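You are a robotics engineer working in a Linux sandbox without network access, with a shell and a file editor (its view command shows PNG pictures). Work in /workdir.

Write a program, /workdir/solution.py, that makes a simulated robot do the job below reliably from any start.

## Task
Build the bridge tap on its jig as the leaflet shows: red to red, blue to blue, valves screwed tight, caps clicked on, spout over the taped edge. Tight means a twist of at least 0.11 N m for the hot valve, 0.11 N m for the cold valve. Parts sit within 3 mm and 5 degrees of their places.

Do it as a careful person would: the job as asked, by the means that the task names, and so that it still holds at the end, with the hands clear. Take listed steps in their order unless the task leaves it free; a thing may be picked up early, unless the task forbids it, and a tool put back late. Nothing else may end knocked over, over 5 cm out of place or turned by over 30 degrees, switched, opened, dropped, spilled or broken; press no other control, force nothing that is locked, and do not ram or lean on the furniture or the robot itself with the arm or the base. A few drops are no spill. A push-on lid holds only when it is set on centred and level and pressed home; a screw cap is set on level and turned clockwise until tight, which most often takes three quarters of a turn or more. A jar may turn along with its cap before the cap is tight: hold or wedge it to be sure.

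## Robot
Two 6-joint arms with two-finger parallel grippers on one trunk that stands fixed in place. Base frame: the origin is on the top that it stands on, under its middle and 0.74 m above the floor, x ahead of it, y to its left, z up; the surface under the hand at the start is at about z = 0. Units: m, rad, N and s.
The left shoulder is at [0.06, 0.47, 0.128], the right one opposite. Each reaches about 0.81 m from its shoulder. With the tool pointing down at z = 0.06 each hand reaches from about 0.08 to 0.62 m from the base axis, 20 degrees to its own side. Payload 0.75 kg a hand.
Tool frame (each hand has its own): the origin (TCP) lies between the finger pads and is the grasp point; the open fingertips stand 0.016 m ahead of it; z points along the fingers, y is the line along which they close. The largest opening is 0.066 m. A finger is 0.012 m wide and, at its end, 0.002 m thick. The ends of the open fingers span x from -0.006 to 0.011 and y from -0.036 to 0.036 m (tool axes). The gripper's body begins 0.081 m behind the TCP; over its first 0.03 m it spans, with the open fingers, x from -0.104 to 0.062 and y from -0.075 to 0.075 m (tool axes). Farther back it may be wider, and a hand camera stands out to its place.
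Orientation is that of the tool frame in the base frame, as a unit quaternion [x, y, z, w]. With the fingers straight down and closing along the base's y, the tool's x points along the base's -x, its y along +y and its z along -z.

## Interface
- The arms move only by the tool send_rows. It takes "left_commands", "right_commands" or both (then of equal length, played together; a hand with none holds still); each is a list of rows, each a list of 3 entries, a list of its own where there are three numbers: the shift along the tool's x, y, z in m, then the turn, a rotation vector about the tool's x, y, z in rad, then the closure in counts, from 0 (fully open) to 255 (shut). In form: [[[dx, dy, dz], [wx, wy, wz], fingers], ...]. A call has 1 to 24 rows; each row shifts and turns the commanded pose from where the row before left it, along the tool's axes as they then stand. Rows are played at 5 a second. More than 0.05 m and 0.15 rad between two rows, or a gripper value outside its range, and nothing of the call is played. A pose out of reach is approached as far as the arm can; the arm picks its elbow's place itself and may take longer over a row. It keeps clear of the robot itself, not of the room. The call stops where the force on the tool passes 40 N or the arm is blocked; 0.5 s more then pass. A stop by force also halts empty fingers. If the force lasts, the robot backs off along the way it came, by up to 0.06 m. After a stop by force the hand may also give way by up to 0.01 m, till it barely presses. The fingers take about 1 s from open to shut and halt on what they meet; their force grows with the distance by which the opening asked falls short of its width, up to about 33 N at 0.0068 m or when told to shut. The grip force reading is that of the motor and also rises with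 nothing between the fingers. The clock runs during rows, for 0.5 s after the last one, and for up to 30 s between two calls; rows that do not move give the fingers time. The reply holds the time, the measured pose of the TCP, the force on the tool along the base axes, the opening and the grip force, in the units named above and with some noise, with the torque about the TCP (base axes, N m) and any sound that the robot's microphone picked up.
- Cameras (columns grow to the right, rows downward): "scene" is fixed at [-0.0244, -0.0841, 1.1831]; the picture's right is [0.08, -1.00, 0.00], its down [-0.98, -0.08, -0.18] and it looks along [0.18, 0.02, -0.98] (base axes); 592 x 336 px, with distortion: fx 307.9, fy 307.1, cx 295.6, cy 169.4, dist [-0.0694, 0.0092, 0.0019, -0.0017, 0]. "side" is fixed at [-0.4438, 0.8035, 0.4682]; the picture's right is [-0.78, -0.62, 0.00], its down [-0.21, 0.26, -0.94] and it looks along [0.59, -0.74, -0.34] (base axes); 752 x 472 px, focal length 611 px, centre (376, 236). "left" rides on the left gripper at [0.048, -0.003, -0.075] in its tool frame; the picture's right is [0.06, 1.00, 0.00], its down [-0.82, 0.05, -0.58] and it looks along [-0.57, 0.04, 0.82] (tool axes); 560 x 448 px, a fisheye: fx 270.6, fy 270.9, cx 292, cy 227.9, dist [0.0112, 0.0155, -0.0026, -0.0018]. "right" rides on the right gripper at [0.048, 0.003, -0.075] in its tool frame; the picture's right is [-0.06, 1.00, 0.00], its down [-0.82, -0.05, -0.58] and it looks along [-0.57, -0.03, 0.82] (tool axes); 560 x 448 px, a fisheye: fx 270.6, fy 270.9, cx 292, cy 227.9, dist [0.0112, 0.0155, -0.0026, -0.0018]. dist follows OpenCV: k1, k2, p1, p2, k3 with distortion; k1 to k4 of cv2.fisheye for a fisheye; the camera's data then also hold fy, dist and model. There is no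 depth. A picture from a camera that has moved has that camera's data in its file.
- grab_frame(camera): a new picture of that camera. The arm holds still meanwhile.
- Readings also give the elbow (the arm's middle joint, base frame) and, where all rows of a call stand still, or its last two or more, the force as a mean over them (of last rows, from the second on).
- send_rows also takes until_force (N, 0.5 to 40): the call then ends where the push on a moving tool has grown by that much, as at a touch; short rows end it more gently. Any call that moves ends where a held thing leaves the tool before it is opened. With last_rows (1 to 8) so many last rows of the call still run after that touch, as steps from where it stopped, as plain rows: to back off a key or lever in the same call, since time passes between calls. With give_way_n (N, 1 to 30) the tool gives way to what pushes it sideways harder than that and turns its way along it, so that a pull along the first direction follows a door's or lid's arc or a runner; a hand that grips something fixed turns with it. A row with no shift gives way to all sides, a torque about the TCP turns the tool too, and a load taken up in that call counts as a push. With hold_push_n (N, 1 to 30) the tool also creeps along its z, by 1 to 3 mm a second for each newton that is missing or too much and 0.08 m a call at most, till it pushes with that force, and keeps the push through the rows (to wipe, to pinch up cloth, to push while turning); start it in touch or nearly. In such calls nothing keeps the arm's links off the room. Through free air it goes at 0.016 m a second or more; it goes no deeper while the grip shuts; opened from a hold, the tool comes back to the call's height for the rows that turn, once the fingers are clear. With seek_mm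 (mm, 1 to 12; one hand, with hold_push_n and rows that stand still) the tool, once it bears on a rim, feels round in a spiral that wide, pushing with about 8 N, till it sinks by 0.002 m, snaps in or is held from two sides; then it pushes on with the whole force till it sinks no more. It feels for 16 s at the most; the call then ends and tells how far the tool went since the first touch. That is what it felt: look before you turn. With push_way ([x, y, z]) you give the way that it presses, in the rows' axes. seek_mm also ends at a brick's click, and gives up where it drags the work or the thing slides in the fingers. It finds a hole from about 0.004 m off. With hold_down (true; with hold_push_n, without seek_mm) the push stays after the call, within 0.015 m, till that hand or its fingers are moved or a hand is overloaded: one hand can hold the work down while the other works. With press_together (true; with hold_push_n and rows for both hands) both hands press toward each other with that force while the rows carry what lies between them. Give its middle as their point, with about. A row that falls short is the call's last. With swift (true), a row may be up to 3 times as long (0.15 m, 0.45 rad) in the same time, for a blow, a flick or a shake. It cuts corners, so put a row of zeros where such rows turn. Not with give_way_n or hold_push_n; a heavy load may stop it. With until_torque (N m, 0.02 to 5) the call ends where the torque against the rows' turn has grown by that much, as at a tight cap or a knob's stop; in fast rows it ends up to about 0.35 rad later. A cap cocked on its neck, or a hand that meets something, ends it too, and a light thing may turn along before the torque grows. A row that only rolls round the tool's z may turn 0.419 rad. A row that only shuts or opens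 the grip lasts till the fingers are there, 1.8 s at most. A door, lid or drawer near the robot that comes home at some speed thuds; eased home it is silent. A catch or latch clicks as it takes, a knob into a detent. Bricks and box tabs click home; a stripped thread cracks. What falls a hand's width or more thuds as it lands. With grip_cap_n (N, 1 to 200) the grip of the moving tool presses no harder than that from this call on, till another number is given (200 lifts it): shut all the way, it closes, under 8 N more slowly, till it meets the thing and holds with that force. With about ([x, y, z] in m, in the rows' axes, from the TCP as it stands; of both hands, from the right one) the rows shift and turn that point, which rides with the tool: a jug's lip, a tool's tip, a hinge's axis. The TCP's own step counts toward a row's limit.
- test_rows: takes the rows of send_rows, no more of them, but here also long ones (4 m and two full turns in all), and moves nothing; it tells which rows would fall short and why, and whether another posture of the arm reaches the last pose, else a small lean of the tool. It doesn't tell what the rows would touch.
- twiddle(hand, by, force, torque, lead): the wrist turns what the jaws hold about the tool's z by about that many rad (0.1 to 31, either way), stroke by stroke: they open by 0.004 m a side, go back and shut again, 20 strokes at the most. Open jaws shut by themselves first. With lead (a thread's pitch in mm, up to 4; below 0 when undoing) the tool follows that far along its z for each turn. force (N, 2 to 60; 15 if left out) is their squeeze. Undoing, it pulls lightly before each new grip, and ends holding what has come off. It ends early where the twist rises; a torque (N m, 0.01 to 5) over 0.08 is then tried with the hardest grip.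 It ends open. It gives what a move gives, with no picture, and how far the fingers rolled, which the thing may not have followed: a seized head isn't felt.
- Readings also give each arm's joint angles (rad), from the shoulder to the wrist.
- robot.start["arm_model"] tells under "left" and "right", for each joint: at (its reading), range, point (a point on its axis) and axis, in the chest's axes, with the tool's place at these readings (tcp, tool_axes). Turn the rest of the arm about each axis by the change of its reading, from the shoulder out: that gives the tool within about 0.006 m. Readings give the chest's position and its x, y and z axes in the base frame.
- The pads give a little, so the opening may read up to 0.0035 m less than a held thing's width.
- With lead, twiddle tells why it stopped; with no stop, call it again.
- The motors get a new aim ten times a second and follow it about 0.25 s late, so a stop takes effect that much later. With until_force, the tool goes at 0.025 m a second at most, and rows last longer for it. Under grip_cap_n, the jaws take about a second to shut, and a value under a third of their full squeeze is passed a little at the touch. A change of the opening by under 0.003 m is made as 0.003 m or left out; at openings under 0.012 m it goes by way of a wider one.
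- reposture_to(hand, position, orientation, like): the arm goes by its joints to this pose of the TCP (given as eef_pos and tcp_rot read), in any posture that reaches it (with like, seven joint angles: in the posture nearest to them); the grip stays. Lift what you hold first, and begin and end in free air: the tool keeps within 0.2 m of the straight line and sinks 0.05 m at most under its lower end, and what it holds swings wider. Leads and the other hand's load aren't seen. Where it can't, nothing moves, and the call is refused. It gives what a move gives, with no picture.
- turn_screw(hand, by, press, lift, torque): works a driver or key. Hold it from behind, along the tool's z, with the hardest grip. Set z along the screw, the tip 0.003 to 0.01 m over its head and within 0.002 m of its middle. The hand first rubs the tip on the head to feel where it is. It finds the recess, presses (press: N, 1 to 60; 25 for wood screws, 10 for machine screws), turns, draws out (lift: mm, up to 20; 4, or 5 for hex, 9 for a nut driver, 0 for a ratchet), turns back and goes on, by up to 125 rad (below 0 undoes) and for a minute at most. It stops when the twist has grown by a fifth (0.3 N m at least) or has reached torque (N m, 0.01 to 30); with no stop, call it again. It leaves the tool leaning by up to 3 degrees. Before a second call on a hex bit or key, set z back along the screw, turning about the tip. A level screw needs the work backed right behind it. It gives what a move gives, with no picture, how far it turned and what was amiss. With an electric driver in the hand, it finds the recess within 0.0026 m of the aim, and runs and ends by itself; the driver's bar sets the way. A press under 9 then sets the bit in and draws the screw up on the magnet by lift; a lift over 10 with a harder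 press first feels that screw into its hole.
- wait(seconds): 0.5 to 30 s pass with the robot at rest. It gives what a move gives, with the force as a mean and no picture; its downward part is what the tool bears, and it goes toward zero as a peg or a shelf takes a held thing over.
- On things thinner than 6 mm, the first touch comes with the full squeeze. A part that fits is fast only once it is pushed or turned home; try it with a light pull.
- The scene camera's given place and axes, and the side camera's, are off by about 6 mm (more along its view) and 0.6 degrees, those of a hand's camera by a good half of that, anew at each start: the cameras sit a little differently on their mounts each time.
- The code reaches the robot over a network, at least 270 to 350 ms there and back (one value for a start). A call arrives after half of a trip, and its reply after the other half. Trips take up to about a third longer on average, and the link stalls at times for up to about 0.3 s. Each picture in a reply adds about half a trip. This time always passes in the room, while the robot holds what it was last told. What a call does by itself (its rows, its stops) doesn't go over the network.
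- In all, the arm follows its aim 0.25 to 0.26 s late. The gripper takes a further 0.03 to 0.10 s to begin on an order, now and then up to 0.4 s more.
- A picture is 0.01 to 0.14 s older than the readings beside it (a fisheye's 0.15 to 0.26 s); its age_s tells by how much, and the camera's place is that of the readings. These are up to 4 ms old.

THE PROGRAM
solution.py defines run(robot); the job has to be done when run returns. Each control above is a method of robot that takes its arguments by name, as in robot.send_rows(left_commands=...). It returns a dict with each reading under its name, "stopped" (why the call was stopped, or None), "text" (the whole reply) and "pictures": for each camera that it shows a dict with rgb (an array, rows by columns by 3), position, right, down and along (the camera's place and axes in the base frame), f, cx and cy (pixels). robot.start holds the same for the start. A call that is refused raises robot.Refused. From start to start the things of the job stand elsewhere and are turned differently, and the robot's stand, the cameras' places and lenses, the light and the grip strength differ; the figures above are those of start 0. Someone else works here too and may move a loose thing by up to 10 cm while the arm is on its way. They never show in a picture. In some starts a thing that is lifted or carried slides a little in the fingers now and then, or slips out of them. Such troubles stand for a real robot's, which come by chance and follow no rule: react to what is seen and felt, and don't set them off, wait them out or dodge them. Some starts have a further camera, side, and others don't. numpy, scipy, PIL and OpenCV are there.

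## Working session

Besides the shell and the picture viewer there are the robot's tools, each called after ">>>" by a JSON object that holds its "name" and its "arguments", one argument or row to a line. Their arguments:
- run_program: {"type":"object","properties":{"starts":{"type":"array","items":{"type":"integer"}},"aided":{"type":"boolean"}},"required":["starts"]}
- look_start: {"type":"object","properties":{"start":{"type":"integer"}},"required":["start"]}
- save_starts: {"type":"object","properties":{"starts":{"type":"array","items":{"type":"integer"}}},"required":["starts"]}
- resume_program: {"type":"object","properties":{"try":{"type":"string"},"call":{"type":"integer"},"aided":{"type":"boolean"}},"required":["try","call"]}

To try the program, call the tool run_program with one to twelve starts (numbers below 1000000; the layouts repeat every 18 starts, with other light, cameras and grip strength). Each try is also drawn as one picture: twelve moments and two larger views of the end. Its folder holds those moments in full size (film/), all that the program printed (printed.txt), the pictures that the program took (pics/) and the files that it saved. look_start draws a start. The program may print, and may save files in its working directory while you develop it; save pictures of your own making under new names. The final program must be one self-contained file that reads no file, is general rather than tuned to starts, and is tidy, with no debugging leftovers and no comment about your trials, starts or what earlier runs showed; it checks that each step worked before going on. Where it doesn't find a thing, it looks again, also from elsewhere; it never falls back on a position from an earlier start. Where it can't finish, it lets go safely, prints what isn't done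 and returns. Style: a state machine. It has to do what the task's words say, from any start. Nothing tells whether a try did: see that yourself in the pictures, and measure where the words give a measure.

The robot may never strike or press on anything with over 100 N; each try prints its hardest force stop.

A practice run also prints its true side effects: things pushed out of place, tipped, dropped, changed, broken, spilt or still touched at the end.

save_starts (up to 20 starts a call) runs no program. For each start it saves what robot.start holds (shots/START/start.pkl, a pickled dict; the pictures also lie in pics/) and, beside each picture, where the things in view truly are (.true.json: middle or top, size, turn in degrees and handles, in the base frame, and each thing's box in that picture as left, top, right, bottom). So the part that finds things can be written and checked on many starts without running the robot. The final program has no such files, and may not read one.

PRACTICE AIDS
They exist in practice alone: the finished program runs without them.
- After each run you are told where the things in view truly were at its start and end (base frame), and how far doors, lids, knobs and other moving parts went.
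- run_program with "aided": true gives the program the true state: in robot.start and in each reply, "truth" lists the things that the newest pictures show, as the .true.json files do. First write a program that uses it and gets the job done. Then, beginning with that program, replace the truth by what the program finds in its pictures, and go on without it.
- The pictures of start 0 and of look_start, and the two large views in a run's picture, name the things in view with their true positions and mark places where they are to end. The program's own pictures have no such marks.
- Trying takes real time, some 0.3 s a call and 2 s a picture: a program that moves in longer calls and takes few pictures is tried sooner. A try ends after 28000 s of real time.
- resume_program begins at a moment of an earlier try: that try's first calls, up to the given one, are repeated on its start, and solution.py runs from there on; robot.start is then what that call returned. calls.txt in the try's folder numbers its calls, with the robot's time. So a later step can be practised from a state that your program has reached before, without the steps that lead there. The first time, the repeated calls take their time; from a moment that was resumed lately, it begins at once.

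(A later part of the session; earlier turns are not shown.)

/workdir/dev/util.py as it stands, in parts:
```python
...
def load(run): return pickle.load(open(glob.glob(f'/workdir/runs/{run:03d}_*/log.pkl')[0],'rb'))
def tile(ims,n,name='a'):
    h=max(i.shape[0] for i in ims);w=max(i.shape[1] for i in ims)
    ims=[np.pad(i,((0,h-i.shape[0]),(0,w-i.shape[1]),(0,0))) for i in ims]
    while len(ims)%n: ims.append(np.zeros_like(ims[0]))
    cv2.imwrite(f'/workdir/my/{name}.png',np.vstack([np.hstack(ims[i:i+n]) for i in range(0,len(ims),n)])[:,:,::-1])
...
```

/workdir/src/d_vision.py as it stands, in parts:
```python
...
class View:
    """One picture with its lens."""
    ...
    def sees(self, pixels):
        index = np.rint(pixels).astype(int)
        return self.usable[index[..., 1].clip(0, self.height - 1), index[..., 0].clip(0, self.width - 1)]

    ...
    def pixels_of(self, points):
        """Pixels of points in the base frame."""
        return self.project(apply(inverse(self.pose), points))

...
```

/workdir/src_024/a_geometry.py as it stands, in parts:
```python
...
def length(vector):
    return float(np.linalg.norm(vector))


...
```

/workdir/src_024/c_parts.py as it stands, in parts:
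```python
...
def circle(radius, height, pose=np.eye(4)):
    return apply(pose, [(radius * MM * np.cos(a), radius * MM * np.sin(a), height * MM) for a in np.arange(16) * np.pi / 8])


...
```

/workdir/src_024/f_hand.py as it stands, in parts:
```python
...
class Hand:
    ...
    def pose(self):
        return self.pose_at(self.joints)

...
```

```bash
cd /workdir; cat src/d_vision.py; cat dev/aided.py; cat dev/lib.py; cat dev/mk.sh dev/mkres.py
```

```text
# ---------------------------------------------------------------- pictures, and fitting shapes to them

EDGE_FLOOR = 0.014
DIRECTIONS = 8


class View:
    """One picture with its lens."""

    def __init__(self, picture):
        self.rgb = np.ascontiguousarray(picture["rgb"])
        self.height, self.width = self.rgb.shape[:2]
        self.focal = np.array([picture["f"], picture.get("fy", picture["f"])], float)
        self.centre = np.array([picture["cx"], picture["cy"]], float)
        self.fisheye = picture.get("model") == "fisheye"
        self.dist = np.array(picture.get("dist", np.zeros(5)), float)
        axes = np.array([picture["right"], picture["down"], picture["along"]], float).T
        self.told = frame(picture["position"], Rotation.from_matrix(axes).as_matrix())
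        self.pose = self.told
        pixels = self.rgb[::4, ::4].reshape(-1, 3)
        self.ground = np.median(pixels[pixels[:, 1] >= np.percentile(pixels[:, 1], 50)], axis=0).astype(np.float32) + 1
        self.colour = cv2.GaussianBlur(self.rgb.astype(np.float32), (0, 0), 0.7) / self.ground
        red, green, blue = cv2.split(self.colour)
        self.tones = cv2.merge([(red + 2 * green + blue) / 4, 1.2 * (red - green), 0.7 * (green - blue)])
        rows, columns = np.mgrid[:self.height, :self.width]
        self.usable = (np.minimum(rows, self.height - 1 - rows) > 2) & (np.minimum(columns, self.width - 1 - columns) > 2)
        if self.fisheye:
            self.usable &= np.hypot(columns - self.centre[0], rows - self.centre[1]) < 285
        self.screens = []

    def project(self, points):
        """Pixels of points in the camera's frame."""
        k = self.dist
        if self.fisheye:
            r = np.maximum(np.hypot(points[..., 0], points[..., 1]), 1e-12)
            t = np.arctan2(r, points[..., 2])
            tt = t * t
            plane = points[..., :2] * (t * (1 + tt * (k[0] + tt * (k[1] + tt * (k[2] + tt * k[3])))) / r)[..., None]
        else:
            x, y = np.moveaxis(points[..., :2] / np.maximum(points[..., 2:], 1e-3), -1, 0)
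            rr = np.minimum(x * x + y * y, 3)
            gain = 1 + rr * (k[0] + rr * (k[1] + rr * k[4]))
            plane = np.stack([x * gain + 2 * k[2] * x * y + k[3] * (rr + 2 * x * x),
                              y * gain + 2 * k[3] * x * y + k[2] * (rr + 2 * y * y)], -1)
        return plane * self.focal + self.centre

    def ray(self, pixel):
        """The direction of a pixel in the camera's frame."""
        wanted = (np.asarray(pixel, float) - self.centre) / self.focal
        guess = wanted.copy()
        for _ in range(6):
            size = np.maximum(np.linalg.norm(guess, axis=-1, keepdims=True), 1e-9)
            way = np.concatenate([guess, size / np.tan(size) if self.fisheye else np.ones_like(size)], -1)
            guess = guess + wanted - (self.project(way) - self.centre) / self.focal
        return unit(way)

    def sees(self, pixels):
        index = np.rint(pixels).astype(int)
        return self.usable[index[..., 1].clip(0, self.height - 1), index[..., 0].clip(0, self.width - 1)]

    def sample(self, image, pixels):
        pixels = pixels.astype(np.float32)
        return cv2.remap(image, pixels[..., 0], pixels[..., 1], cv2.INTER_LINEAR, borderMode=cv2.BORDER_REPLICATE)

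    def pixels_of(self, points):
        """Pixels of points in the base frame."""
        return self.project(apply(inverse(self.pose), points))

    def shows(self, points):
        """Which points in the base frame are in the picture and not behind the fingers."""
        shown = self.sees(self.pixels_of(points))
        for screen, place in self.screens:
            back = inverse(self.pose @ place)
            shown &= ~screen.hides(apply(back, points), apply(back, self.pose[:3, 3]))
        return shown

    def pixel_size(self, point):
        return length(point - self.pose[:3, 3]) / self.focal[0]

    @cached_property
    def responses(self):
        """How much each pixel looks like an edge, for each of a few directions."""
        gx, gy = (cv2.Scharr(self.tones, -1, *order, scale=1 / 32) for order in ((1, 0), (0, 1)))
        xx, xy, yy = (gx * gx).sum(2), (gx * gy).sum(2), (gy * gy).sum(2)
        angles = np.arange(DIRECTIONS) * np.pi / DIRECTIONS
        across = [np.sqrt(np.maximum(c * c * xx + 2 * c * s * xy + s * s * yy, 0))
                  for c, s in zip(np.cos(angles).tolist(), np.sin(angles).tolist())]
        clear = [np.maximum(across[i] - across[(i + DIRECTIONS // 2) % DIRECTIONS], 0) ** 2 for i in range(DIRECTIONS)]
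        return [np.where(self.usable, level / (level + (1.5 * EDGE_FLOOR) ** 2), np.float32(0.2)) for level in clear]

    @cached_property
    def sharp(self):
        """The pixels that lie on clear edges."""
        return (np.max(self.responses, axis=0) > 0.7).astype(np.float32)

    def tint(self, points):
        """How red (above 0) or blue (below 0) the most coloured of some points in the base frame are."""
        red, green, blue = self.sample(self.colour, self.pixels_of(points)[None])[0].T
        weight = self.shows(points) / (red + green + blue + 1e-3)
        return float(np.sort((red - green) * weight)[-3].clip(0) - np.sort((blue - green) * weight)[-3].clip(0))


class Contour:
    """The edge points of a shape that a view should show, with the shape at a pose in the camera's frame."""

    def __init__(self, view, shape, pose, screens=()):
        rows = shape.visible_edges(inverse(pose)[:3, 3])
        seen = apply(pose, rows[:, :3])
        pixels = view.project(seen)
        tangent = view.project(seen + 1e-4 * rows[:, 3:6] @ pose[:3, :3].T) - pixels
        scale = 1e-4 * view.focal[0] / np.linalg.norm(seen, axis=1)
        keep = view.sees(pixels) & (np.linalg.norm(tangent, axis=1) > 0.15 * scale)
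        for screen, place in screens:
            back = inverse(place)
            lifted = apply(back @ pose, rows[:, :3] + GAP * rows[:, 6:9])
            keep[keep] = ~screen.hides(lifted[keep], back[:3, 3])
        self.points, self.pixels, self.weights = rows[keep, :3], pixels[keep], rows[keep, 9]
        self.tangents = unit(tangent[keep])
        self.normals = self.tangents[:, ::-1] * [1, -1]

    def nearest_edges(self, view, reach):
        """For each point, the offset of the likeliest edge across it and how clear that edge is (0 to 1)."""
        steps = np.arange(-np.ceil(reach) - 1.5, np.ceil(reach) + 1.75, 0.5)
        line = self.pixels[:, None] + steps[:, None] * self.normals[:, None]
        left, middle, right = (view.sample(view.tones, line + k * self.tangents[:, None]) for k in (-1, 0, 1))
        tones = (left + middle + right) / 3
        across = np.linalg.norm(tones[:, 2:] - tones[:, :-2], axis=2)
        along = np.linalg.norm(right - left, axis=2)[:, 1:-1] / 2
        before, here, after = across[:, :-2], across[:, 1:-1], across[:, 2:]
        offsets = steps[2:-2] + 0.25 * (before - after) / np.minimum(before - 2 * here + after, -1e-9)
        clear = np.maximum(here - along[:, 1:-1], 0)
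        level = clear ** 2 / (clear ** 2 + EDGE_FLOOR ** 2) * (here >= before) * (here > after) * view.sees(line[:, 2:-2])
        offsets = np.where(level > 0, offsets, reach)
        best = (level * (clear + 1e-9) ** 0.25 * np.exp(-np.square(offsets / reach))).argmax(1)
        index = np.arange(len(best))
        return offsets[index, best], level[index, best]


class Fit:
    """A shape's pose in the camera's frame, how well the edges agree (0 to 1), and what the picture alone fixes.

    The evidence grows with each edge point that agrees, so it can be compared between poses that show different edges.
    The worth is the score less a little for the surprise, which is how far the pose lies from the guess."""

    def __init__(self, pose, score=0.0, count=0, information=None, surprise=0.0, evidence=0.0):
        self.pose, self.score, self.count, self.evidence = pose, score, count, evidence
        self.information = np.zeros((6, 6)) if information is None else information
        self.worth = score - 0.004 * surprise ** 2


def fit_shape(view, shape, guess, doubt, start=None, reaches=(4, 2.5, 1.5, 1.2), screens=()):
    """Moves a shape onto the picture's edges; doubt is the covariance of the guess, in the shape's own frame."""
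    pose = guess if start is None else start
    prior = np.linalg.inv(doubt)
    for reach in reaches:
        contour = Contour(view, shape, pose, screens)
        if len(contour.points) < 12:
            return Fit(pose)
        offsets, level = contour.nearest_edges(view, reach)
        seen = apply(pose, contour.points)
        slope = np.stack([((view.project(seen + 1e-5 * axis) - contour.pixels) * contour.normals).sum(1) / 1e-5
                          for axis in pose[:3, :3].T], 1)
        jacobian = np.hstack([slope, np.cross(contour.points, slope)])
        strayed = twist_of(inverse(guess) @ pose)
        step = np.zeros(6)
        for width in (1.0, 0.6, 0.4, 0.4):
            error = offsets - jacobian @ step
            weights = contour.weights * level / (1 + np.square(error / (width * reach))) ** 2
            information = (jacobian.T * weights) @ jacobian
            step = np.linalg.solve(information + prior, (jacobian.T * weights) @ offsets - prior @ strayed)
        pose = pose @ nudge(step)
    agree = level * np.exp(-0.5 * np.square((offsets - jacobian @ step) / 0.7))
    strayed = twist_of(inverse(guess) @ pose)
    return Fit(pose, float(agree @ contour.weights / contour.weights.sum()), len(agree), information,
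               float(np.sqrt(strayed @ prior @ strayed)), float((agree - 0.45) @ contour.weights))


def slide_shape(view, shape, pose, radius, peaks=1, screens=()):
    """Slides a shape's outline over the picture; gives the best scores, each with the pose swung to that place."""
    contour = Contour(view, shape, pose, screens)
    if len(contour.points) < 12:
        return []
    radius = int(radius)
    total = np.zeros((2 * radius + 1, 2 * radius + 1), np.float32)
    bins = np.rint(np.arctan2(contour.normals[:, 1], contour.normals[:, 0]) / np.pi * DIRECTIONS).astype(int) % DIRECTIONS
    chosen = np.unique(np.linspace(0, len(bins) - 1, 160).astype(int))
    for i in chosen:
        x, y = np.rint(contour.pixels[i]).tolist()
        total += float(contour.weights[i]) * cv2.getRectSubPix(view.responses[bins[i]], total.shape, (x, y))
    total /= contour.weights[chosen].sum()
    middle = contour.pixels.mean(0)
    found = []
    for _ in range(peaks):
        y, x = np.unravel_index(total.argmax(), total.shape)
        old, new = view.ray(np.array([middle, middle + [x - radius, y - radius]]))
        found.append((float(total[y, x]), frame(rotation=turn(np.cross(old, new))) @ pose))
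        total[max(y - 3, 0):y + 4, max(x - 3, 0):x + 4] = 0
    return found
def truth_near(job, kind, point):
    T = [t for t in job.robot.truth or [] if KINDS.get(t['name']) is kind]
    return min(T, key=lambda t: length(np.array(t['centre'][:2]) - point[:2]), default=None)
class DevJob(Job):
    def calibrate(self):
        r = super().calibrate()
        say('jig', self.jig[:3, 3] * 1e3, *[h.errors * 1e3 for h in self.hands]); say('furniture', {k: (v[:2, 3] * 1e3, round(heading(v) / DEG)) for k, v in self.furniture.items()})
        return r
    def take_stock(self, sightings, level):
        super().take_stock(sightings, level)
        for p in sightings:
            t = truth_near(self, p.kind, p.middle); d = length(np.array(t['centre'][:2]) - p.middle[:2]) * 1e3 if t else 999
            say(f'  #{LOG[-1]["n"]} SEEN {p.kind.name} {p.colour} {p.middle * 1e3} lean {lean_of(p.pose) / DEG:.0f} merit {p.merit:.2f}', 'kept' if p in self.parts else 'ignored', 'sure' if p.sure else '',
                '' if not self.robot.truth else f'true {d:.0f} mm {t["name"]} tilt {t["tilt"]}' if d < 30 else 'FALSE')
    def enter(self):
        r = super().enter(); say('  entered', r.__name__, 'depth %.1f' % ((self.step.entry - self.height()) * 1e3), 'lean %.1f' % (angle_between((self.hand.pose @ self.held)[:3, 2], UP) / DEG)); return r
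    def let_go(self):
        if self.move.final: say('  foot-seat', twist_of(inverse(self.seat) @ self.hand.pose @ self.held)[:3] * 1e3, 'lean %.1f' % (angle_between((self.hand.pose @ self.held)[:3, 2], UP) / DEG))
        super().let_go()
    def tighten(self):
        n = len(LOG); r = super().tighten(); say('  TIGHTEN', r, [e['r'][self.hand.side + '_wrist_torque'][2] for e in LOG[n:]], self.hand.opening); return r
    def count(self, trouble):
        say('  TROUBLE', trouble); return super().count(trouble)
    def check(self):
        s = self.part.pose; k = self.part.kind; r = super().check(); c = truth_near(self, k, s[:3, 3])
        say('  CHECK', 'seen', (SEATED[-1] * U6 if k is not CAP else 'click'), r.__name__, *(['TRUTH', c['name'], np.array(c['centre']) * 1e3, c['foot_top_z'], 'yaw', c['yaw'], 'tilt', c['tilt']] if c else []))
        return r
SEATED = []; _seated = sight_seated
def sight_seated(view, kind, seat, rises, screens):
    pose, fit = _seated(view, kind, seat, rises, screens); SEATED.append(twist_of(inverse(seat) @ pose)); return pose, fit
_find = find_parts
def find_parts(view, spots, kinds, toppled):
    if hasattr(view, 'entry'): view.entry.update(spots=spots, kinds=[k.name for k in kinds], toppled=toppled and toppled.kind.name)
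    n = len(LINES); t = time.process_time(); r = _find(view, spots, kinds, toppled); del LINES[n:]
    if hasattr(view, 'entry'): view.entry['fits'] = [dict(name=p.kind.name, pose=inverse(view.pose) @ p.pose, score=p.merit) for p in r]
    say(f'  #{LOG[-1]["n"]} view at', view.pose[:3, 3] * 1e3, len(spots), 'spots', len(kinds), 'kinds', '%.1f s' % (time.process_time() - t)); return r
def run(robot):
    job = resume(robot) if SNAP else DevJob(Spy(robot)); spy_states(job, [s for s in STATES if hasattr(job, s)])
    if SNAP:
        first, overview = getattr(job, SNAP[0]), job.overview
        def once(): job.overview = overview; return first
        job.overview = once
    try: job.run()
    except Exception as e: say(traceback.format_exc()[-700:]); print('ENDED', job.robot.tag, repr(e))
    dump(jig=job.jig)
import glob as _g
for _f in sorted(_g.glob('/workdir/src/[a-z]_*.py')):
    exec(compile(open(_f).read(),_f,'exec'),globals())
from util import *
import time
np.set_printoptions(precision=3,suppress=True,linewidth=200)
def overlay(view,items,k=3,box=None,gamma=0.8,pad=14):
    cs=[Contour(view,it[0],it[1],it[2] if len(it)>2 else ()) for it in items]
    if box is None:
        a=np.vstack([c.pixels for c in cs]+[np.zeros((0,2))])
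        if not len(a): a=np.array([[280,200.]])
        box=[*(a.min(0)-pad).clip(0).astype(int),*(a.max(0)+pad).astype(int)]
    x0,y0,x1,y1=box
    im=zoom((255*(view.rgb[y0:y1,x0:x1]/255.)**gamma).astype(np.uint8),k)
    for c in cs:
        for p in c.pixels:
            q=((p-[x0,y0]+0.5)*k-0.5)
            cv2.circle(im,(int(round(q[0])),int(round(q[1]))),1 if k>2 else 0,(0,255,0),-1)
    return im
def dark_mask(v):
    g=cv2.GaussianBlur(v.rgb,(0,0),1.5).astype(float);m=(g.max(2)<85)&(g.max(2)-g.min(2)<22)
    m=cv2.morphologyEx(m.astype(np.uint8),cv2.MORPH_OPEN,np.ones((7,7),np.uint8))
    n,lab=cv2.connectedComponents(m);keep=np.unique(lab[-60:][m[-60:]>0])
    m=np.isin(lab,keep)
    v.usable&=cv2.dilate(m.astype(np.uint8),np.ones((7,7),np.uint8))==0
def refine_dims(build,D,obs,free,iters=4,reach=2.0,prior=2.0,verbose=True):
    """obs: list of dict(view,pose,doubt,guess[,screens]); joint Gauss-Newton with poses eliminated"""
    D=np.array(D,float);D0=D.copy()
    for it in range(iters):
        S=build(D);Sd=[]
        for j in free:
            E=D.copy();E[j]+=0.002;Sd.append(build(E))
        H=np.eye(len(free))/prior**2;g=-(D-D0)[free]/prior**2;sc=[]
        for o in obs:
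            v=o['view'];f=fit_shape(v,S,o['guess'],o['doubt'],start=o['pose'],reaches=(reach,1.5),screens=o.get('screens',()));o['pose']=X=f.pose;o['fit']=f;sc.append(f.score)
            eye=inverse(X)[:3,3];rows=S.edges(eye);c=Contour(v,S,X,o.get('screens',()))
            if len(c.points)<12: continue
            idx=[np.abs(rows[:,:3]-p).sum(1).argmin() for p in c.points]
            off,lev=c.nearest_edges(v,reach);seen=apply(X,c.points)
            slope=np.stack([((v.project(seen+1e-5*a)-c.pixels)*c.normals).sum(1)/1e-5 for a in X[:3,:3].T],1)
            Jp=np.hstack([slope,np.cross(c.points,slope)]);Jd=[]
            for s2 in Sd:
                r2=s2.edges(eye)
                Jd.append(((r2[idx,:3]-c.points)*slope).sum(1)/0.002 if len(r2)==len(rows) else np.zeros(len(idx)))
            Jd=np.array(Jd).T
            w=c.weights*lev/(1+(off/(0.5*reach))**2)**2
            P=np.linalg.inv(o['doubt']);st=twist_of(inverse(o['guess'])@X)
            A=(Jp.T*w)@Jp+P;B=(Jp.T*w)@Jd;gp=(Jp.T*w)@off-P@st
            H+=(Jd.T*w)@Jd-B.T@np.linalg.solve(A,B);g+=(Jd.T*w)@off-B.T@np.linalg.solve(A,gp)
        D[free]+=1.4*np.linalg.solve(H,g)
        if verbose and (it in(0,iters-2,iters-1)): print(np.round(D,2).tolist(),'score %.3f'%np.mean(sc))
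    if verbose: print(' sd',np.round(np.sqrt(np.diag(np.linalg.inv(H))),2).tolist())
    return D
def V(e):
    p=dict(e['pic']);p['rgb']=cv2.imdecode(np.frombuffer(p['png'],np.uint8),1);v=View(p);v.pose=e.get('pose',v.told);v.entry=e
    v.screens=[(finger_shape(e['opening']-0.0004),inverse(e['mount']))] if 'mount' in e else []
    return v
import os,json
if os.path.exists('/workdir/my/a.png'): os.remove('/workdir/my/a.png')
def shot_truth(n):
    T={}
    for f in _g.glob(f'/workdir/shots/{n%18}/pics/*.true.json'):
        j=json.load(open(f))
        for t in (j if isinstance(j,list) else j['things']): T[(t['name'],tuple(t['centre']))]=t
    return list(T.values())
#!/bin/bash
cd /workdir; cat src/[a-z]_*.py dev/devlog.py dev/truthy.py dev/$1 > solution.py; python3 -m py_compile solution.py
# usage: mkres.py run start call devfile [state] -> solution.py that resumes from the snapshot taken at that call
import sys,base64,glob; sys.path.insert(0,'/workdir/dev')
from util import *
run,s,call,dev=int(sys.argv[1]),int(sys.argv[2]),int(sys.argv[3]),sys.argv[4]
S=loadrun(run,s)['snaps']
if call not in S: print([(k,v[0]) for k,v in S.items() if abs(k-call)<25]);sys.exit(1)
name,blob=S[call];name=sys.argv[5] if len(sys.argv)>5 else name
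src=''.join(open(f).read() for f in sorted(glob.glob('/workdir/src/[a-z]_*.py'))+['/workdir/dev/'+f for f in ['devlog.py','truthy.py',*dev.split('+')]])
src+=f'\nSNAP=({name!r},{base64.b64encode(blob).decode()!r},{call})\n'
open('/workdir/solution.py','w').write(src);compile(src,'s','exec');print('resumes at',name)
```

```bash
cd /workdir; cat dev/devlog.py dev/truthy.py dev/util.py; ls runs/024_start114 ; ls runs/024_start114/pics | tail -50 | tr '\n' ' '; cat runs/024_start114/pics/$(ls runs/024_start114/pics | grep json | tail -1); tail -5 runs/024_start114/calls.txt
```

```text
import pickle, time, traceback
np.set_printoptions(precision=1, suppress=True, linewidth=200)
LOG = []
U6 = np.array([1e3] * 3 + [1 / DEG] * 3)
class Spy:
    def __init__(self, robot):
        self._r = robot; self.start = robot.start; self.Refused = robot.Refused; self.truth = robot.start.get('truth'); self.n = 0; self.t = 0; self.tag = ''
    def __getattr__(self, name):
        def f(**kw):
            r = getattr(self._r, name)(**kw); self.n += 1; self.t = r.get('time', self.t)
            if r.get('truth'): self.truth = r['truth']
            if name == 'grab_frame':
                p = dict(r['pictures'][kw['camera']]); p['png'] = cv2.imencode('.png', p.pop('rgb'))[1].tobytes()
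                LOG.append(dict(n=self.n, kind='pic', cam=kw['camera'], pic=p, truth=r.get('truth'), tag=self.tag, fits=[]))
            else:
                LOG.append(dict(n=self.n, kind=name, kw=kw, tag=self.tag, truth=[{k: t.get(k) for k in ('name', 'centre', 'yaw', 'tilt', 'foot_top_z')} for t in r.get('truth') or []], r={k: v for k, v in r.items() if k not in ('pictures', 'truth')}))
                h = kw.get('hand') or ('left' if 'left_commands' in kw else 'right')
                extra = [l for l in r['text'].split('\n') if not l.startswith(('time', 'left_', 'right_', 'chest')) and 'joints allow' not in l]
                opts = {k: (np.round(v, 2).tolist() if k != 'hand' else v) for k, v in kw.items() if not k.endswith('commands') and k != 'push_way'}
                if extra or r['stopped'] or 'hold_push_n' in kw: say(f'  #{self.n} {opts} {extra} F={r[h + "_contact_force"]} w={r[h + "_grip_width"]} z={r[h + "_eef_pos"][2]}'.replace('; the commanded pose is now the measured one', ''))
            return r
        return f
LINES = []
def say(*a): LINES.append(' '.join(map(str, a)))
_look = Hand.look
def _spy_look(self):
    v = _look(self); LOG[-1].update(pose=v.pose.copy(), joints=v.joints, opening=v.opening, mount=self.mount, errors=self.errors.copy()); v.entry = LOG[-1]; return v
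Hand.look = _spy_look
_search = search_shape
def search_shape(view, shape, guess, doubt, radius, starts=None, screens=(), unslid=()):
    f = _search(view, shape, guess, doubt, radius, starts, screens, unslid)
    name = next((k.name for k in PINCHES if k.shape is shape), 'assembly')
    d = (view.pose @ f.pose)[:3, 3] - (view.pose @ guess)[:3, 3]
    if hasattr(view, 'entry'): view.entry['fits'].append(dict(name=name, pose=f.pose, guess=guess, score=f.score, doubt=doubt))
    say(f'  #{LOG[-1]["n"]} fit {name} {f.score:.2f} n={f.count} sur={((f.score - f.worth) / 0.004) ** 0.5:.1f} d={d * 1e3} r={turn_vector((view.pose @ f.pose @ inverse(view.pose @ guess))[:3, :3]) / DEG}')
    return f
_settle = Hand.settle
def _spy_settle(self, goal, point, tolerance, tries=4):
    n = len(LOG); r0 = apply(self.pose, point) - apply(goal, point); r = _settle(self, goal, point, tolerance, tries)
    say(f'  settle {len(LOG) - n}x', r0 * 1e3, -r * 1e3, turn_vector(self.pose[:3, :3] @ goal[:3, :3].T) / DEG); return r
Hand.settle = _spy_settle
def spy_states(job, names):
    for name in names:
        def wrap_state(f=getattr(job, name), name=name):
            def g():
                job.robot.tag = name + ':' + (job.step.name if job.step else ''); n = len(LINES); say(f'[{job.robot.n} t={job.robot.t:.0f}] {job.robot.tag}')
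                SNAPS[job.robot.n] = (name, snapshot(job)); r = f()
                if name == 'plan': m = job.move; say(f'  {m.hand.side} tilt {angle_between(m.grip[:3, 2], -UP) / DEG:.0f}{"f" if m.grip[2, 0] > 0.01 else ""} price {m.price:.1f} final {m.final} w {m.pinch.width * 1e3:.0f}+{(m.opening - m.pinch.width) * 1e3:.0f}')
                if name == 'grasp': say(f'  width {job.hand.opening * 1e3:.1f} F {job.hand.read("contact_force")}')
                if len(LINES) == n + 1: LINES.pop()
                return r
            g.__name__ = name; return g
        setattr(job, name, wrap_state())
def dump(**extra):
    pickle.dump(dict(log=LOG, snaps=SNAPS, **extra), open('log.pkl', 'wb')); open('trace.txt', 'w').write('\n'.join(LINES) + '\n')
STATES = 'release tick_off overview examine put_back calibrate search choose plan approach grasp set_down bring align enter withdraw insert screw click check revisit recover inspect nudge give_up finish'.split()
import io, base64
SNAPS = {}; SNAP = None
def pinches_of(k): return PINCHES[k] + [RIGHTING_PINCHES.get(k)]
class _P(pickle.Pickler):
    def persistent_id(self, o):
        if isinstance(o, Kind): return ('kind', o.name)
        if isinstance(o, Spy): return ('robot', '')
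        if isinstance(o, Pinch): return next(('pinch', k.name, pinches_of(k).index(o)) for k in PINCHES if o in pinches_of(k))
        if isinstance(o, type) and globals().get(o.__name__) is o and o.__module__ == Kind.__module__: return ('class', o.__name__)
def snapshot(job):
    d = {k: v for k, v in job.__dict__.items() if not callable(v)}; b = io.BytesIO(); _P(b).dump(d); return b.getvalue()
def unsnap(data, spy):
    class U(pickle.Unpickler):
        def persistent_load(self, p): return next(k if p[0] == 'kind' else pinches_of(k)[p[2]] for k in PINCHES if k.name == p[1]) if p[0] in ('kind', 'pinch') else spy if p[0] == 'robot' else globals()[p[1]]
    return U(io.BytesIO(data)).load()
def resume(robot):
    spy = Spy(robot); spy.n = SNAP[2]; job = DevJob.__new__(DevJob); job.__dict__.update(unsnap(base64.b64decode(SNAP[1]), spy)); return job
KINDS = {'tap body': BODY, 'base flange': FLANGE, 'valve shroud': SHROUD, 'cross handle': HANDLE, 'bearing ring': RING, 'swan-neck spout': SPOUT, 'hot valve': VALVE, 'cold valve': VALVE, 'red index cap': CAP, 'blue index cap': CAP}
def true_parts(T):
    out = []
    for t in T:
        k = KINDS.get(t['name']); F = shift(*t['centre'][:2]) @ about_z(t['yaw'] * DEG)
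        if k is None: continue
        colour = 'red' if t['name'][:3] in ('hot', 'red') else 'blue' if t['name'][:4] in ('cold', 'blue') else None
        if k is BODY: F = F @ about_z(np.pi / 2)
        if k is VALVE: F = F @ shift(-0.031, 0, 0.0095) @ about_y(np.pi / 2)
        if k is SPOUT: F = F @ shift(0, 0.058, 0.0205) @ about_z(-np.pi / 2) @ about_y(3 * DEG)
        out.append(Part(k, F, colour))
    return out
def true_room(room, T):
    for t in T:
        F = shift(*t['centre'][:2]) @ about_z(t['yaw'] * DEG)
        if t['name'] == 'leaflet': room.put('leaflet', LEAFLET_PIECES, F @ about_z(np.pi / 2) @ shift(-0.097))
        if t['name'] == 'parts board': room.put('parts board', PARTS_BOARD_PIECES, F)
import cv2,numpy as np,pickle,glob
def load(run): return pickle.load(open(glob.glob(f'/workdir/runs/{run:03d}_*/log.pkl')[0],'rb'))
def tile(ims,n,name='a'):
    h=max(i.shape[0] for i in ims);w=max(i.shape[1] for i in ims)
    ims=[np.pad(i,((0,h-i.shape[0]),(0,w-i.shape[1]),(0,0))) for i in ims]
    while len(ims)%n: ims.append(np.zeros_like(ims[0]))
    cv2.imwrite(f'/workdir/my/{name}.png',np.vstack([np.hstack(ims[i:i+n]) for i in range(0,len(ims),n)])[:,:,::-1])
def zoom(im,k): return cv2.resize(np.ascontiguousarray(im),None,fx=k,fy=k,interpolation=cv2.INTER_CUBIC)
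def project(pic,P,pos=None,R=None):
    if pos is None: pos=np.array(pic['position']);R=np.array([pic['right'],pic['down'],pic['along']]).T
    c=(np.atleast_2d(P)-pos)@R
    m=pic.get('model');fy=pic.get('fy',pic['f'])
    if m=='fisheye':
        r=np.hypot(c[:,0],c[:,1]);t=np.arctan2(r,c[:,2]);k=pic['dist'];t2=t*t
        s=t*(1+t2*(k[0]+t2*(k[1]+t2*(k[2]+t2*k[3]))))/np.maximum(r,1e-9);x,y=c[:,0]*s,c[:,1]*s
    else:
        x,y=c[:,0]/c[:,2],c[:,1]/c[:,2]
        if m=='radial':
            k1,k2,p1,p2,k3=pic['dist'];r2=x*x+y*y;g=1+r2*(k1+r2*(k2+r2*k3))
            x,y=x*g+2*p1*x*y+p2*(r2+2*x*x),y*g+p1*(r2+2*y*y)+2*p2*x*y
    return np.stack([pic['f']*x+pic['cx'],fy*y+pic['cy']],1)
def loadrun(run,s): return pickle.load(open(f'/workdir/runs/{run:03d}_start{s}/log.pkl','rb'))
def plane_view(pic,O,ex,ey,w,h,res,pos=None,R=None,grid=0.01):
    a,b=np.meshgrid((np.arange(w)-w/2)*res,(np.arange(h)-h/2)*res)
    P=np.array(O)+a.reshape(-1,1)*np.array(ex)+b.reshape(-1,1)*np.array(ey)
    u=project(pic,P,pos,R).reshape(h,w,2).astype(np.float32)
    im=cv2.remap(pic['rgb'],u[...,0],u[...,1],cv2.INTER_CUBIC)
    if grid:
        for k in range(-40,41):
            x=int(round(w/2+k*grid/res));y=int(round(h/2+k*grid/res));c=(0,255,0) if k%5==0 else (0,120,255)
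            if 0<=x<w: im[::(2 if k%5==0 else 6),x]=c
            if 0<=y<h: im[y,::(2 if k%5==0 else 6)]=c
    return im
calls.txt
film
film.png
pics
printed.txt
solution.py
914_right.json 914_right.png 916_right.json 916_right.png 918_right.json 918_right.png 920_right.json 920_right.png 925_left.json 925_left.png 927_left.json 927_left.png 931_right.json 931_right.png 934_left.json 934_left.png 938_right.json 938_right.png 942_left.json 942_left.png 945_left.json 945_left.png 950_right.json 950_right.png 954_left.json 954_left.png 959_right.json 959_right.png 963_left.json 963_left.png 967_right.json 967_right.png 969_right.json 969_right.png 973_left.json 973_left.png 976_left.json 976_left.png 979_left.json 979_left.png 982_left.json 982_left.png 988_right.json 988_right.png 993_left.json 993_left.png 995_left.json 995_left.png 998_right.json 998_right.png {"position": [0.1291, -0.5653, 0.3075], "right": [-0.5608, 0.8275, -0.0265], "down": [0.659, 0.4655, 0.5908], "along": [0.5012, 0.3139, -0.8064], "f": 270.6, "cx": 292.0, "cy": 227.9, "fy": 270.9, "dist": [0.0112, 0.0155, -0.0026, -0.0018], "model": "fisheye", "age_s": 0.174}953 2578.9 s grab_frame
954 2581.7 s send_rows
955 2582.0 s grab_frame
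956 2584.4 s send_rows
957 2588.3 s send_rows
```

```bash
cd /workdir; for s in 114 111; do echo == $s; wc -l runs/024_start$s/calls.txt; grep -n "left the tool" runs/024_start$s/calls.txt | cut -c1-200; grep -n -i "stop" runs/024_start$s/calls.txt | cut -c1-200 | tail -8; done; head -20 runs/024_start114/calls.txt
```

```text
== 114
957 runs/024_start114/calls.txt
== 111
912 runs/024_start111/calls.txt
1 5.2 s send_rows
2 10.4 s send_rows
3 10.8 s grab_frame
4 24.9 s send_rows
5 25.3 s grab_frame
6 29.4 s send_rows
7 29.7 s grab_frame
8 33.2 s send_rows
9 33.6 s grab_frame
10 37.6 s send_rows
11 37.9 s grab_frame
12 42.0 s send_rows
13 42.4 s grab_frame
14 45.9 s send_rows
15 46.2 s grab_frame
16 49.4 s send_rows
17 49.8 s grab_frame
18 54.1 s send_rows
19 54.5 s grab_frame
20 59.9 s send_rows
```

```bash
cd /workdir; cat > dev/off.py <<'EOF'
# offline access to the pictures of a clean run
from lib import *
def pics(run,s):
    out=[]
    for f in sorted(_g.glob(f'/workdir/runs/{run:03d}_start{s}/pics/*.json'),key=lambda f:int(os.path.basename(f).split('_')[0])):
        n,cam=os.path.basename(f)[:-5].split('_');p=json.load(open(f));p['file']=f[:-5]+'.png';out.append((int(n),cam,p))
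    return out
def view_of(p):
    p=dict(p);p['rgb']=cv2.imread(p['file'])[:,:,::-1];return View(p)
EOF
cd dev; python3 - <<'EOF'
from off import *
for s,P in ((114,(0.111,0.065,0.015)),(111,(0.278,-0.139,0.012))):
    L=pics(24,s);print(s,len(L),L[0][0],L[-1][0])
    out=[]
    for n,cam,p in L:
        if cam not in('left','right'): continue
        v=view_of(p);px=v.pixels_of(np.array([P]))[0];d=length(v.pose[:3,3]-P)
        if v.sees(px) and d<0.36 and n>(600 if s==114 else 400): out.append(f'{n}{cam[0]}:{d*1e3:.0f}')
    print(' '.join(out))
EOF
```

```text
Traceback (most recent call last):
  File "<stdin>", line 3, in <module>
  File "/workdir/dev/off.py", line 5, in pics
    for f in sorted(_g.glob(f'/workdir/runs/{run:03d}_start{s}/pics/*.json'),key=lambda f:int(os.path.basename(f).split('_')[0])):
                    ^^
NameError: name '_g' is not defined
```

```bash
cd /workdir/dev; sed -i 's/^from lib import \*/from lib import *\nimport glob as _g/' off.py; python3 - <<'EOF'
from off import *
for s,P in ((114,(0.111,0.065,0.015)),(111,(0.278,-0.139,0.012))):
    L=pics(24,s);print(s,len(L),L[0][0],L[-1][0])
    out=[]
    for n,cam,p in L:
        if cam not in('left','right'): continue
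        v=view_of(p);px=v.pixels_of(np.array([P]))[0];d=length(v.pose[:3,3]-P)
        if v.sees(px) and d<0.36 and n>(500 if s==114 else 300): out.append(f'{n}{cam[0]}:{d*1e3:.0f}')
    print(' '.join(out))
EOF
```

```text
114 242 0 1025
503l:344 511l:317 516l:286 522l:330 527r:163 540r:316 542r:136 550l:134 561l:109 570l:170 574l:141 579l:292 581l:179 585l:298 587l:174 590l:306 592l:307 613l:321 668r:334 680l:353 692r:291 699l:316 786r:338 798l:355 813l:300 816l:353 824l:305 829l:313 914r:295 920r:287 927l:302 979l:296 1019l:356
111 259 0 977
341r:260 371l:341 377l:347 471l:337 476r:348 479r:301 496l:339 504r:324 532r:329 586r:346 591r:347 612r:323 654r:326 670r:283 724l:334 735r:338 823r:344 827r:335 844r:351 848r:347 850r:175 854r:138 864r:296 866r:176 868r:313 870r:353 958r:325 960r:356
```

```bash
cd /workdir/dev; python3 - <<'EOF'
from off import *
s,P=114,(0.111,0.065,0.015)
L={n:p for n,c,p in pics(24,s)}
print([n for n in L if 480<n<620])
ims=[]
for n in (511,516,527,540,542,550,561,570,574,579,581,587):
    v=view_of(L[n]);im=v.rgb.copy();px=v.pixels_of(np.array([P]))[0].astype(int);cv2.circle(im,tuple(map(int,px)),40,(0,255,0),1);cv2.putText(im,str(n),(5,20),0,0.7,(255,0,0),2);ims.append(im)
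tile(ims,4)
EOF
```

```text
[488, 494, 503, 511, 516, 522, 527, 540, 542, 550, 561, 570, 574, 579, 581, 585, 587, 590, 592, 594, 597, 601, 604, 609, 611, 613, 617]
```

View /workdir/my/a.png

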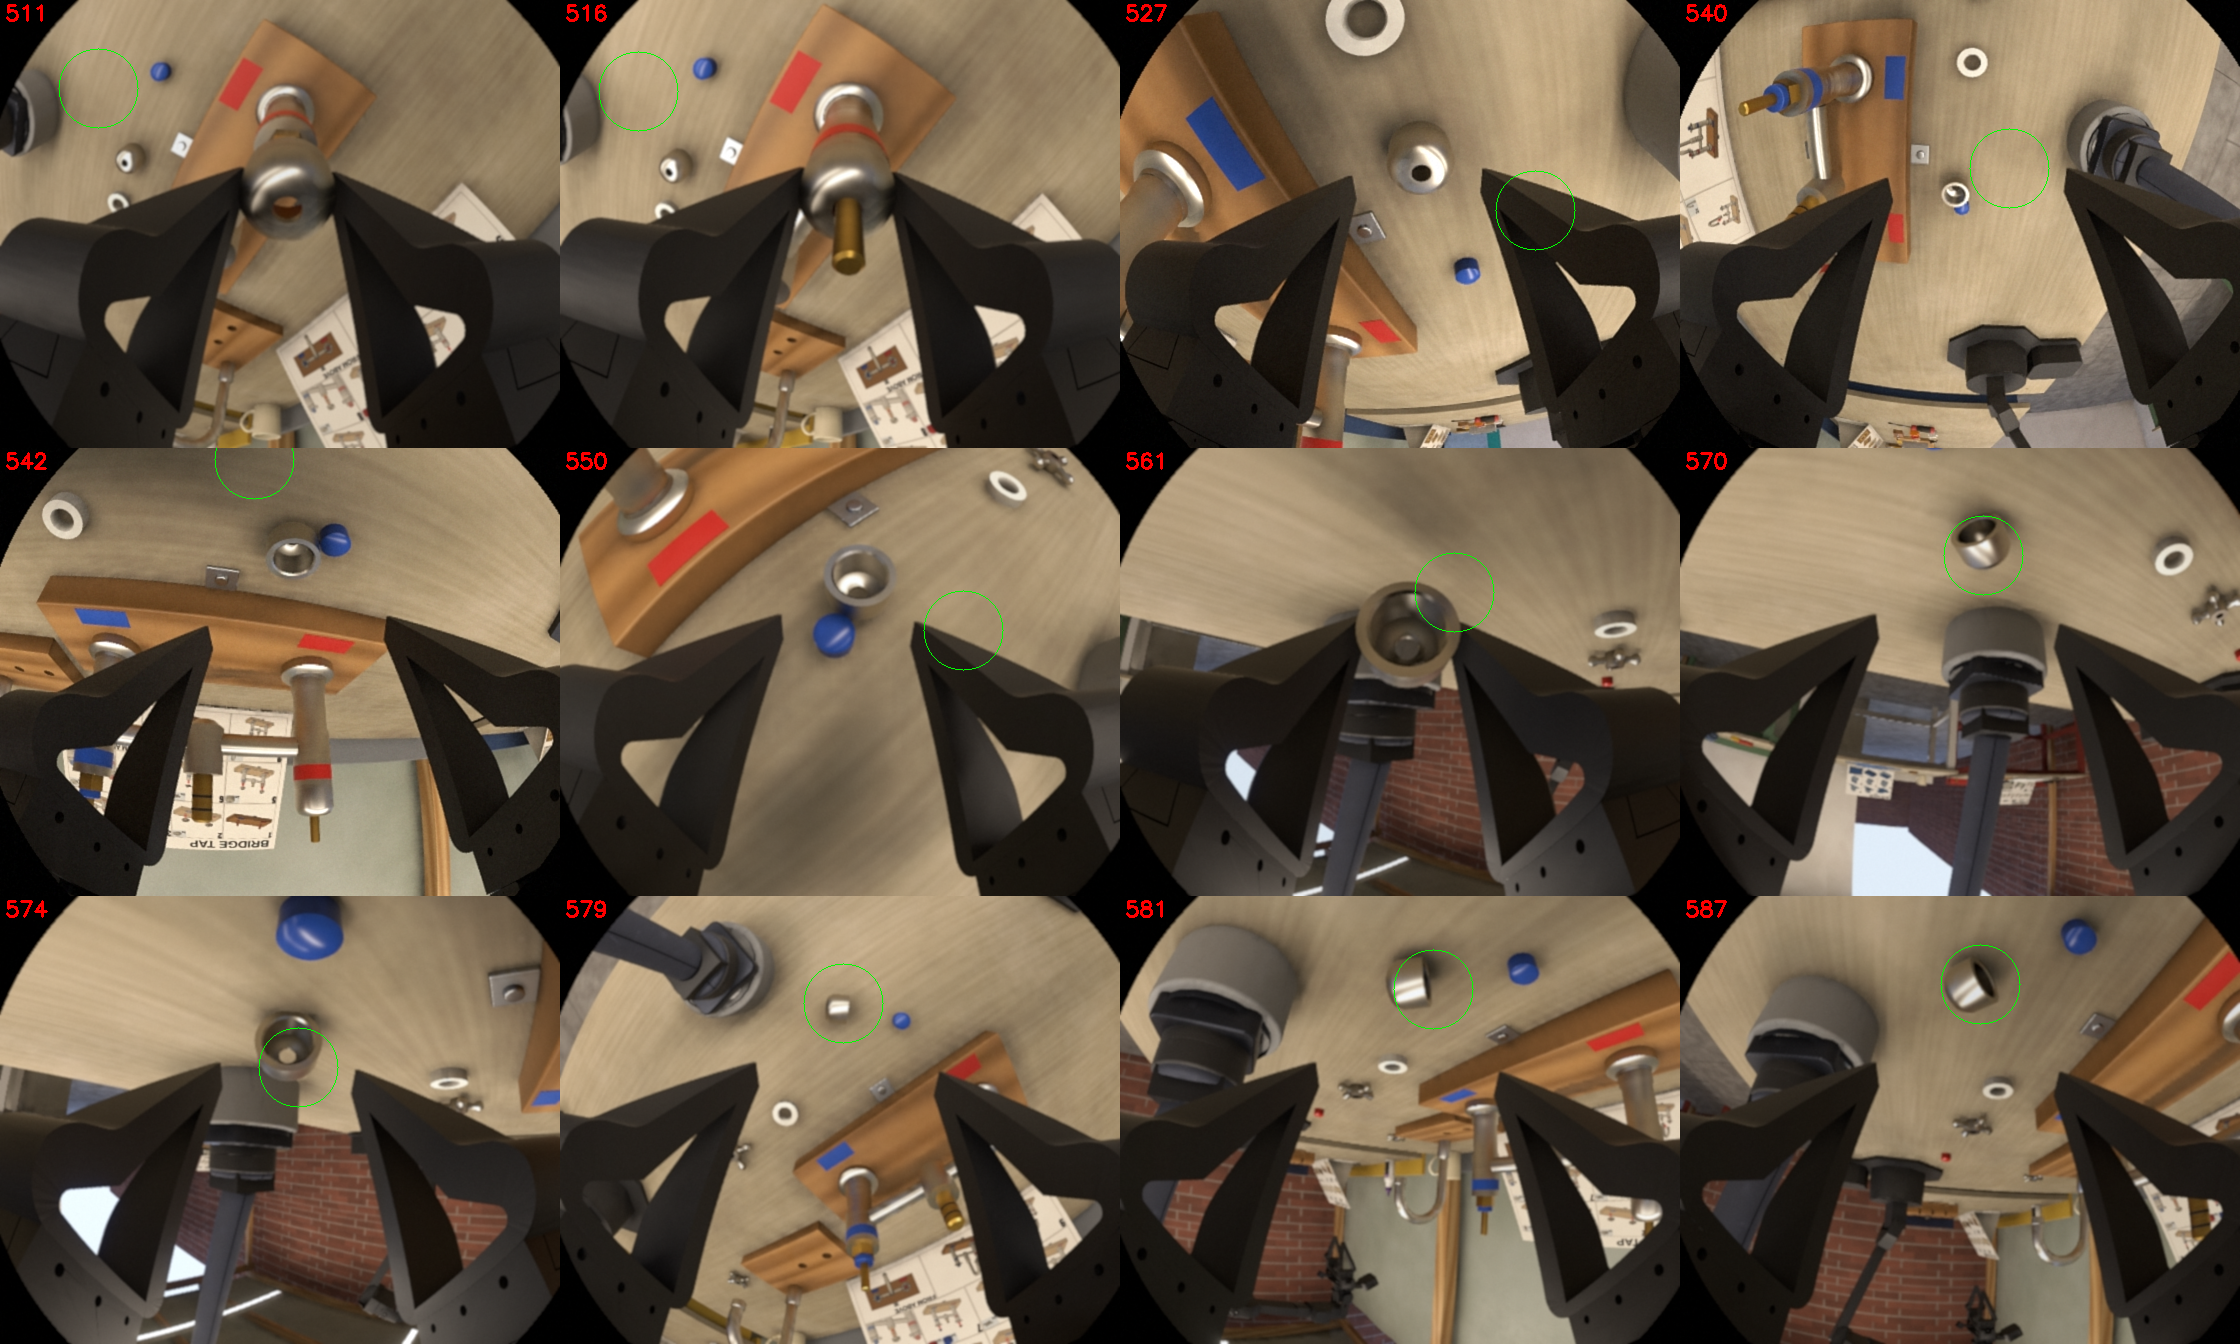

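```bash
cd /workdir; for d in runs/02[1-4]_start*; do if [ -s $d/printed.txt ]; then echo "== $d"; cut -c1-110 $d/printed.txt | sed 's/the commanded pose.*//' | head -12; fi; done 2>/dev/null | head -150
```

```text
== runs/022_start74
base flange (blue): the right arm did not arrive (stopped in row 12 (right hand): the held thing left the tool
== runs/022_start76
cross handle (red): the part is not where it was
== runs/022_start77
valve (red): the part is not where it was
== runs/022_start80
base flange (red): the part is not where it was
base flange (blue): the part is not between the fingers
index cap (blue): the part has shifted in the fingers
index cap (blue): the part has shifted in the fingers
index cap (blue): the right arm did not arrive (stopped in row 13 (right hand): the force on the tool passed i
index cap (blue): the part is not to be seen
index cap (blue): the part is not to be seen
index cap (blue): the part is not to be seen
index cap (blue): the part is not to be seen
Not done: index cap (blue), bearing ring, spout
== runs/022_start81
valve (red): the part is not where it was
== runs/022_start86
index cap (red): the part is not where it was
== runs/022_start88
base flange (blue): the part is not to be seen
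== runs/023_start102
base flange (blue): the part is not between the fingers
== runs/023_start103
cross handle (red): the fingers do not get round the part
== runs/023_start104
valve (blue): the fingers do not find the valve's flats
spout: the part does not go on
== runs/023_start107
cross handle (red): the left arm did not arrive (stopped in row 6 (left hand): the held thing left the tool; t
bearing ring: the part is not where it was
== runs/023_start90
valve (red): the part is not between the fingers
== runs/023_start95
valve (red): the part is not where it was
== runs/023_start97
valve shroud (blue): the part is not between the fingers
== runs/024_start108
valve shroud (blue): the part is not where it was
== runs/024_start111
valve (blue): the left arm did not arrive (stopped in row 20 (left hand): the held thing left the tool; the co
valve (blue): the part is not to be seen
valve (blue): the part is not to be seen
valve (blue): the part is not to be seen
valve (blue): the part is not to be seen
valve (blue): the fingers do not get round the part
valve (blue): the part is not to be seen
Not done: valve (blue), valve shroud (red), valve shroud (blue), cross handle (red), cross handle (blue), inde
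== runs/024_start114
base flange (blue): the part is not between the fingers
base flange (blue): the left arm did not arrive (stopped in row 6 (left hand): the held thing left the tool; t
base flange (blue): the part is not where it was
valve shroud (blue): the right arm did not arrive (stopped in row 10 (right hand): the held thing left the too
valve shroud (blue): the part is not where it was
valve shroud (blue): no hand can bring the valve shroud to its place
valve shroud (blue): the part is not to be seen
valve shroud (blue): the part is not to be seen
valve shroud (blue): the part is not to be seen
valve shroud (blue): the part is not to be seen
Not done: valve shroud (blue), cross handle (red), cross handle (blue), index cap (red), index cap (blue), bea
== runs/024_start118
base flange (blue): the part is not where it was
== runs/024_start122
index cap (blue): the part is not where it was
== runs/024_start125
valve shroud (red): the part is not where it was
cross handle (blue): the part does not sit right
```

```bash
cd /workdir/dev; python3 - <<'EOF'
from off import *
s,P=111,(0.278,-0.139,0.012)
L={n:p for n,c,p in pics(24,s)}
print([n for n in L if 280<n<400])
ims=[]
for n in (341,371,479,496,670,850,854,864,866):
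    v=view_of(L[n]);im=v.rgb.copy();px=v.pixels_of(np.array([P]))[0].astype(int);cv2.circle(im,tuple(map(int,px)),50,(0,255,0),1);cv2.putText(im,str(n),(5,20),0,0.7,(255,0,0),2);ims.append(im)
tile(ims,3,'b')
EOF
```

```text
[285, 324, 330, 341, 355, 371, 373, 377, 379, 381, 387, 391, 393, 397]
```

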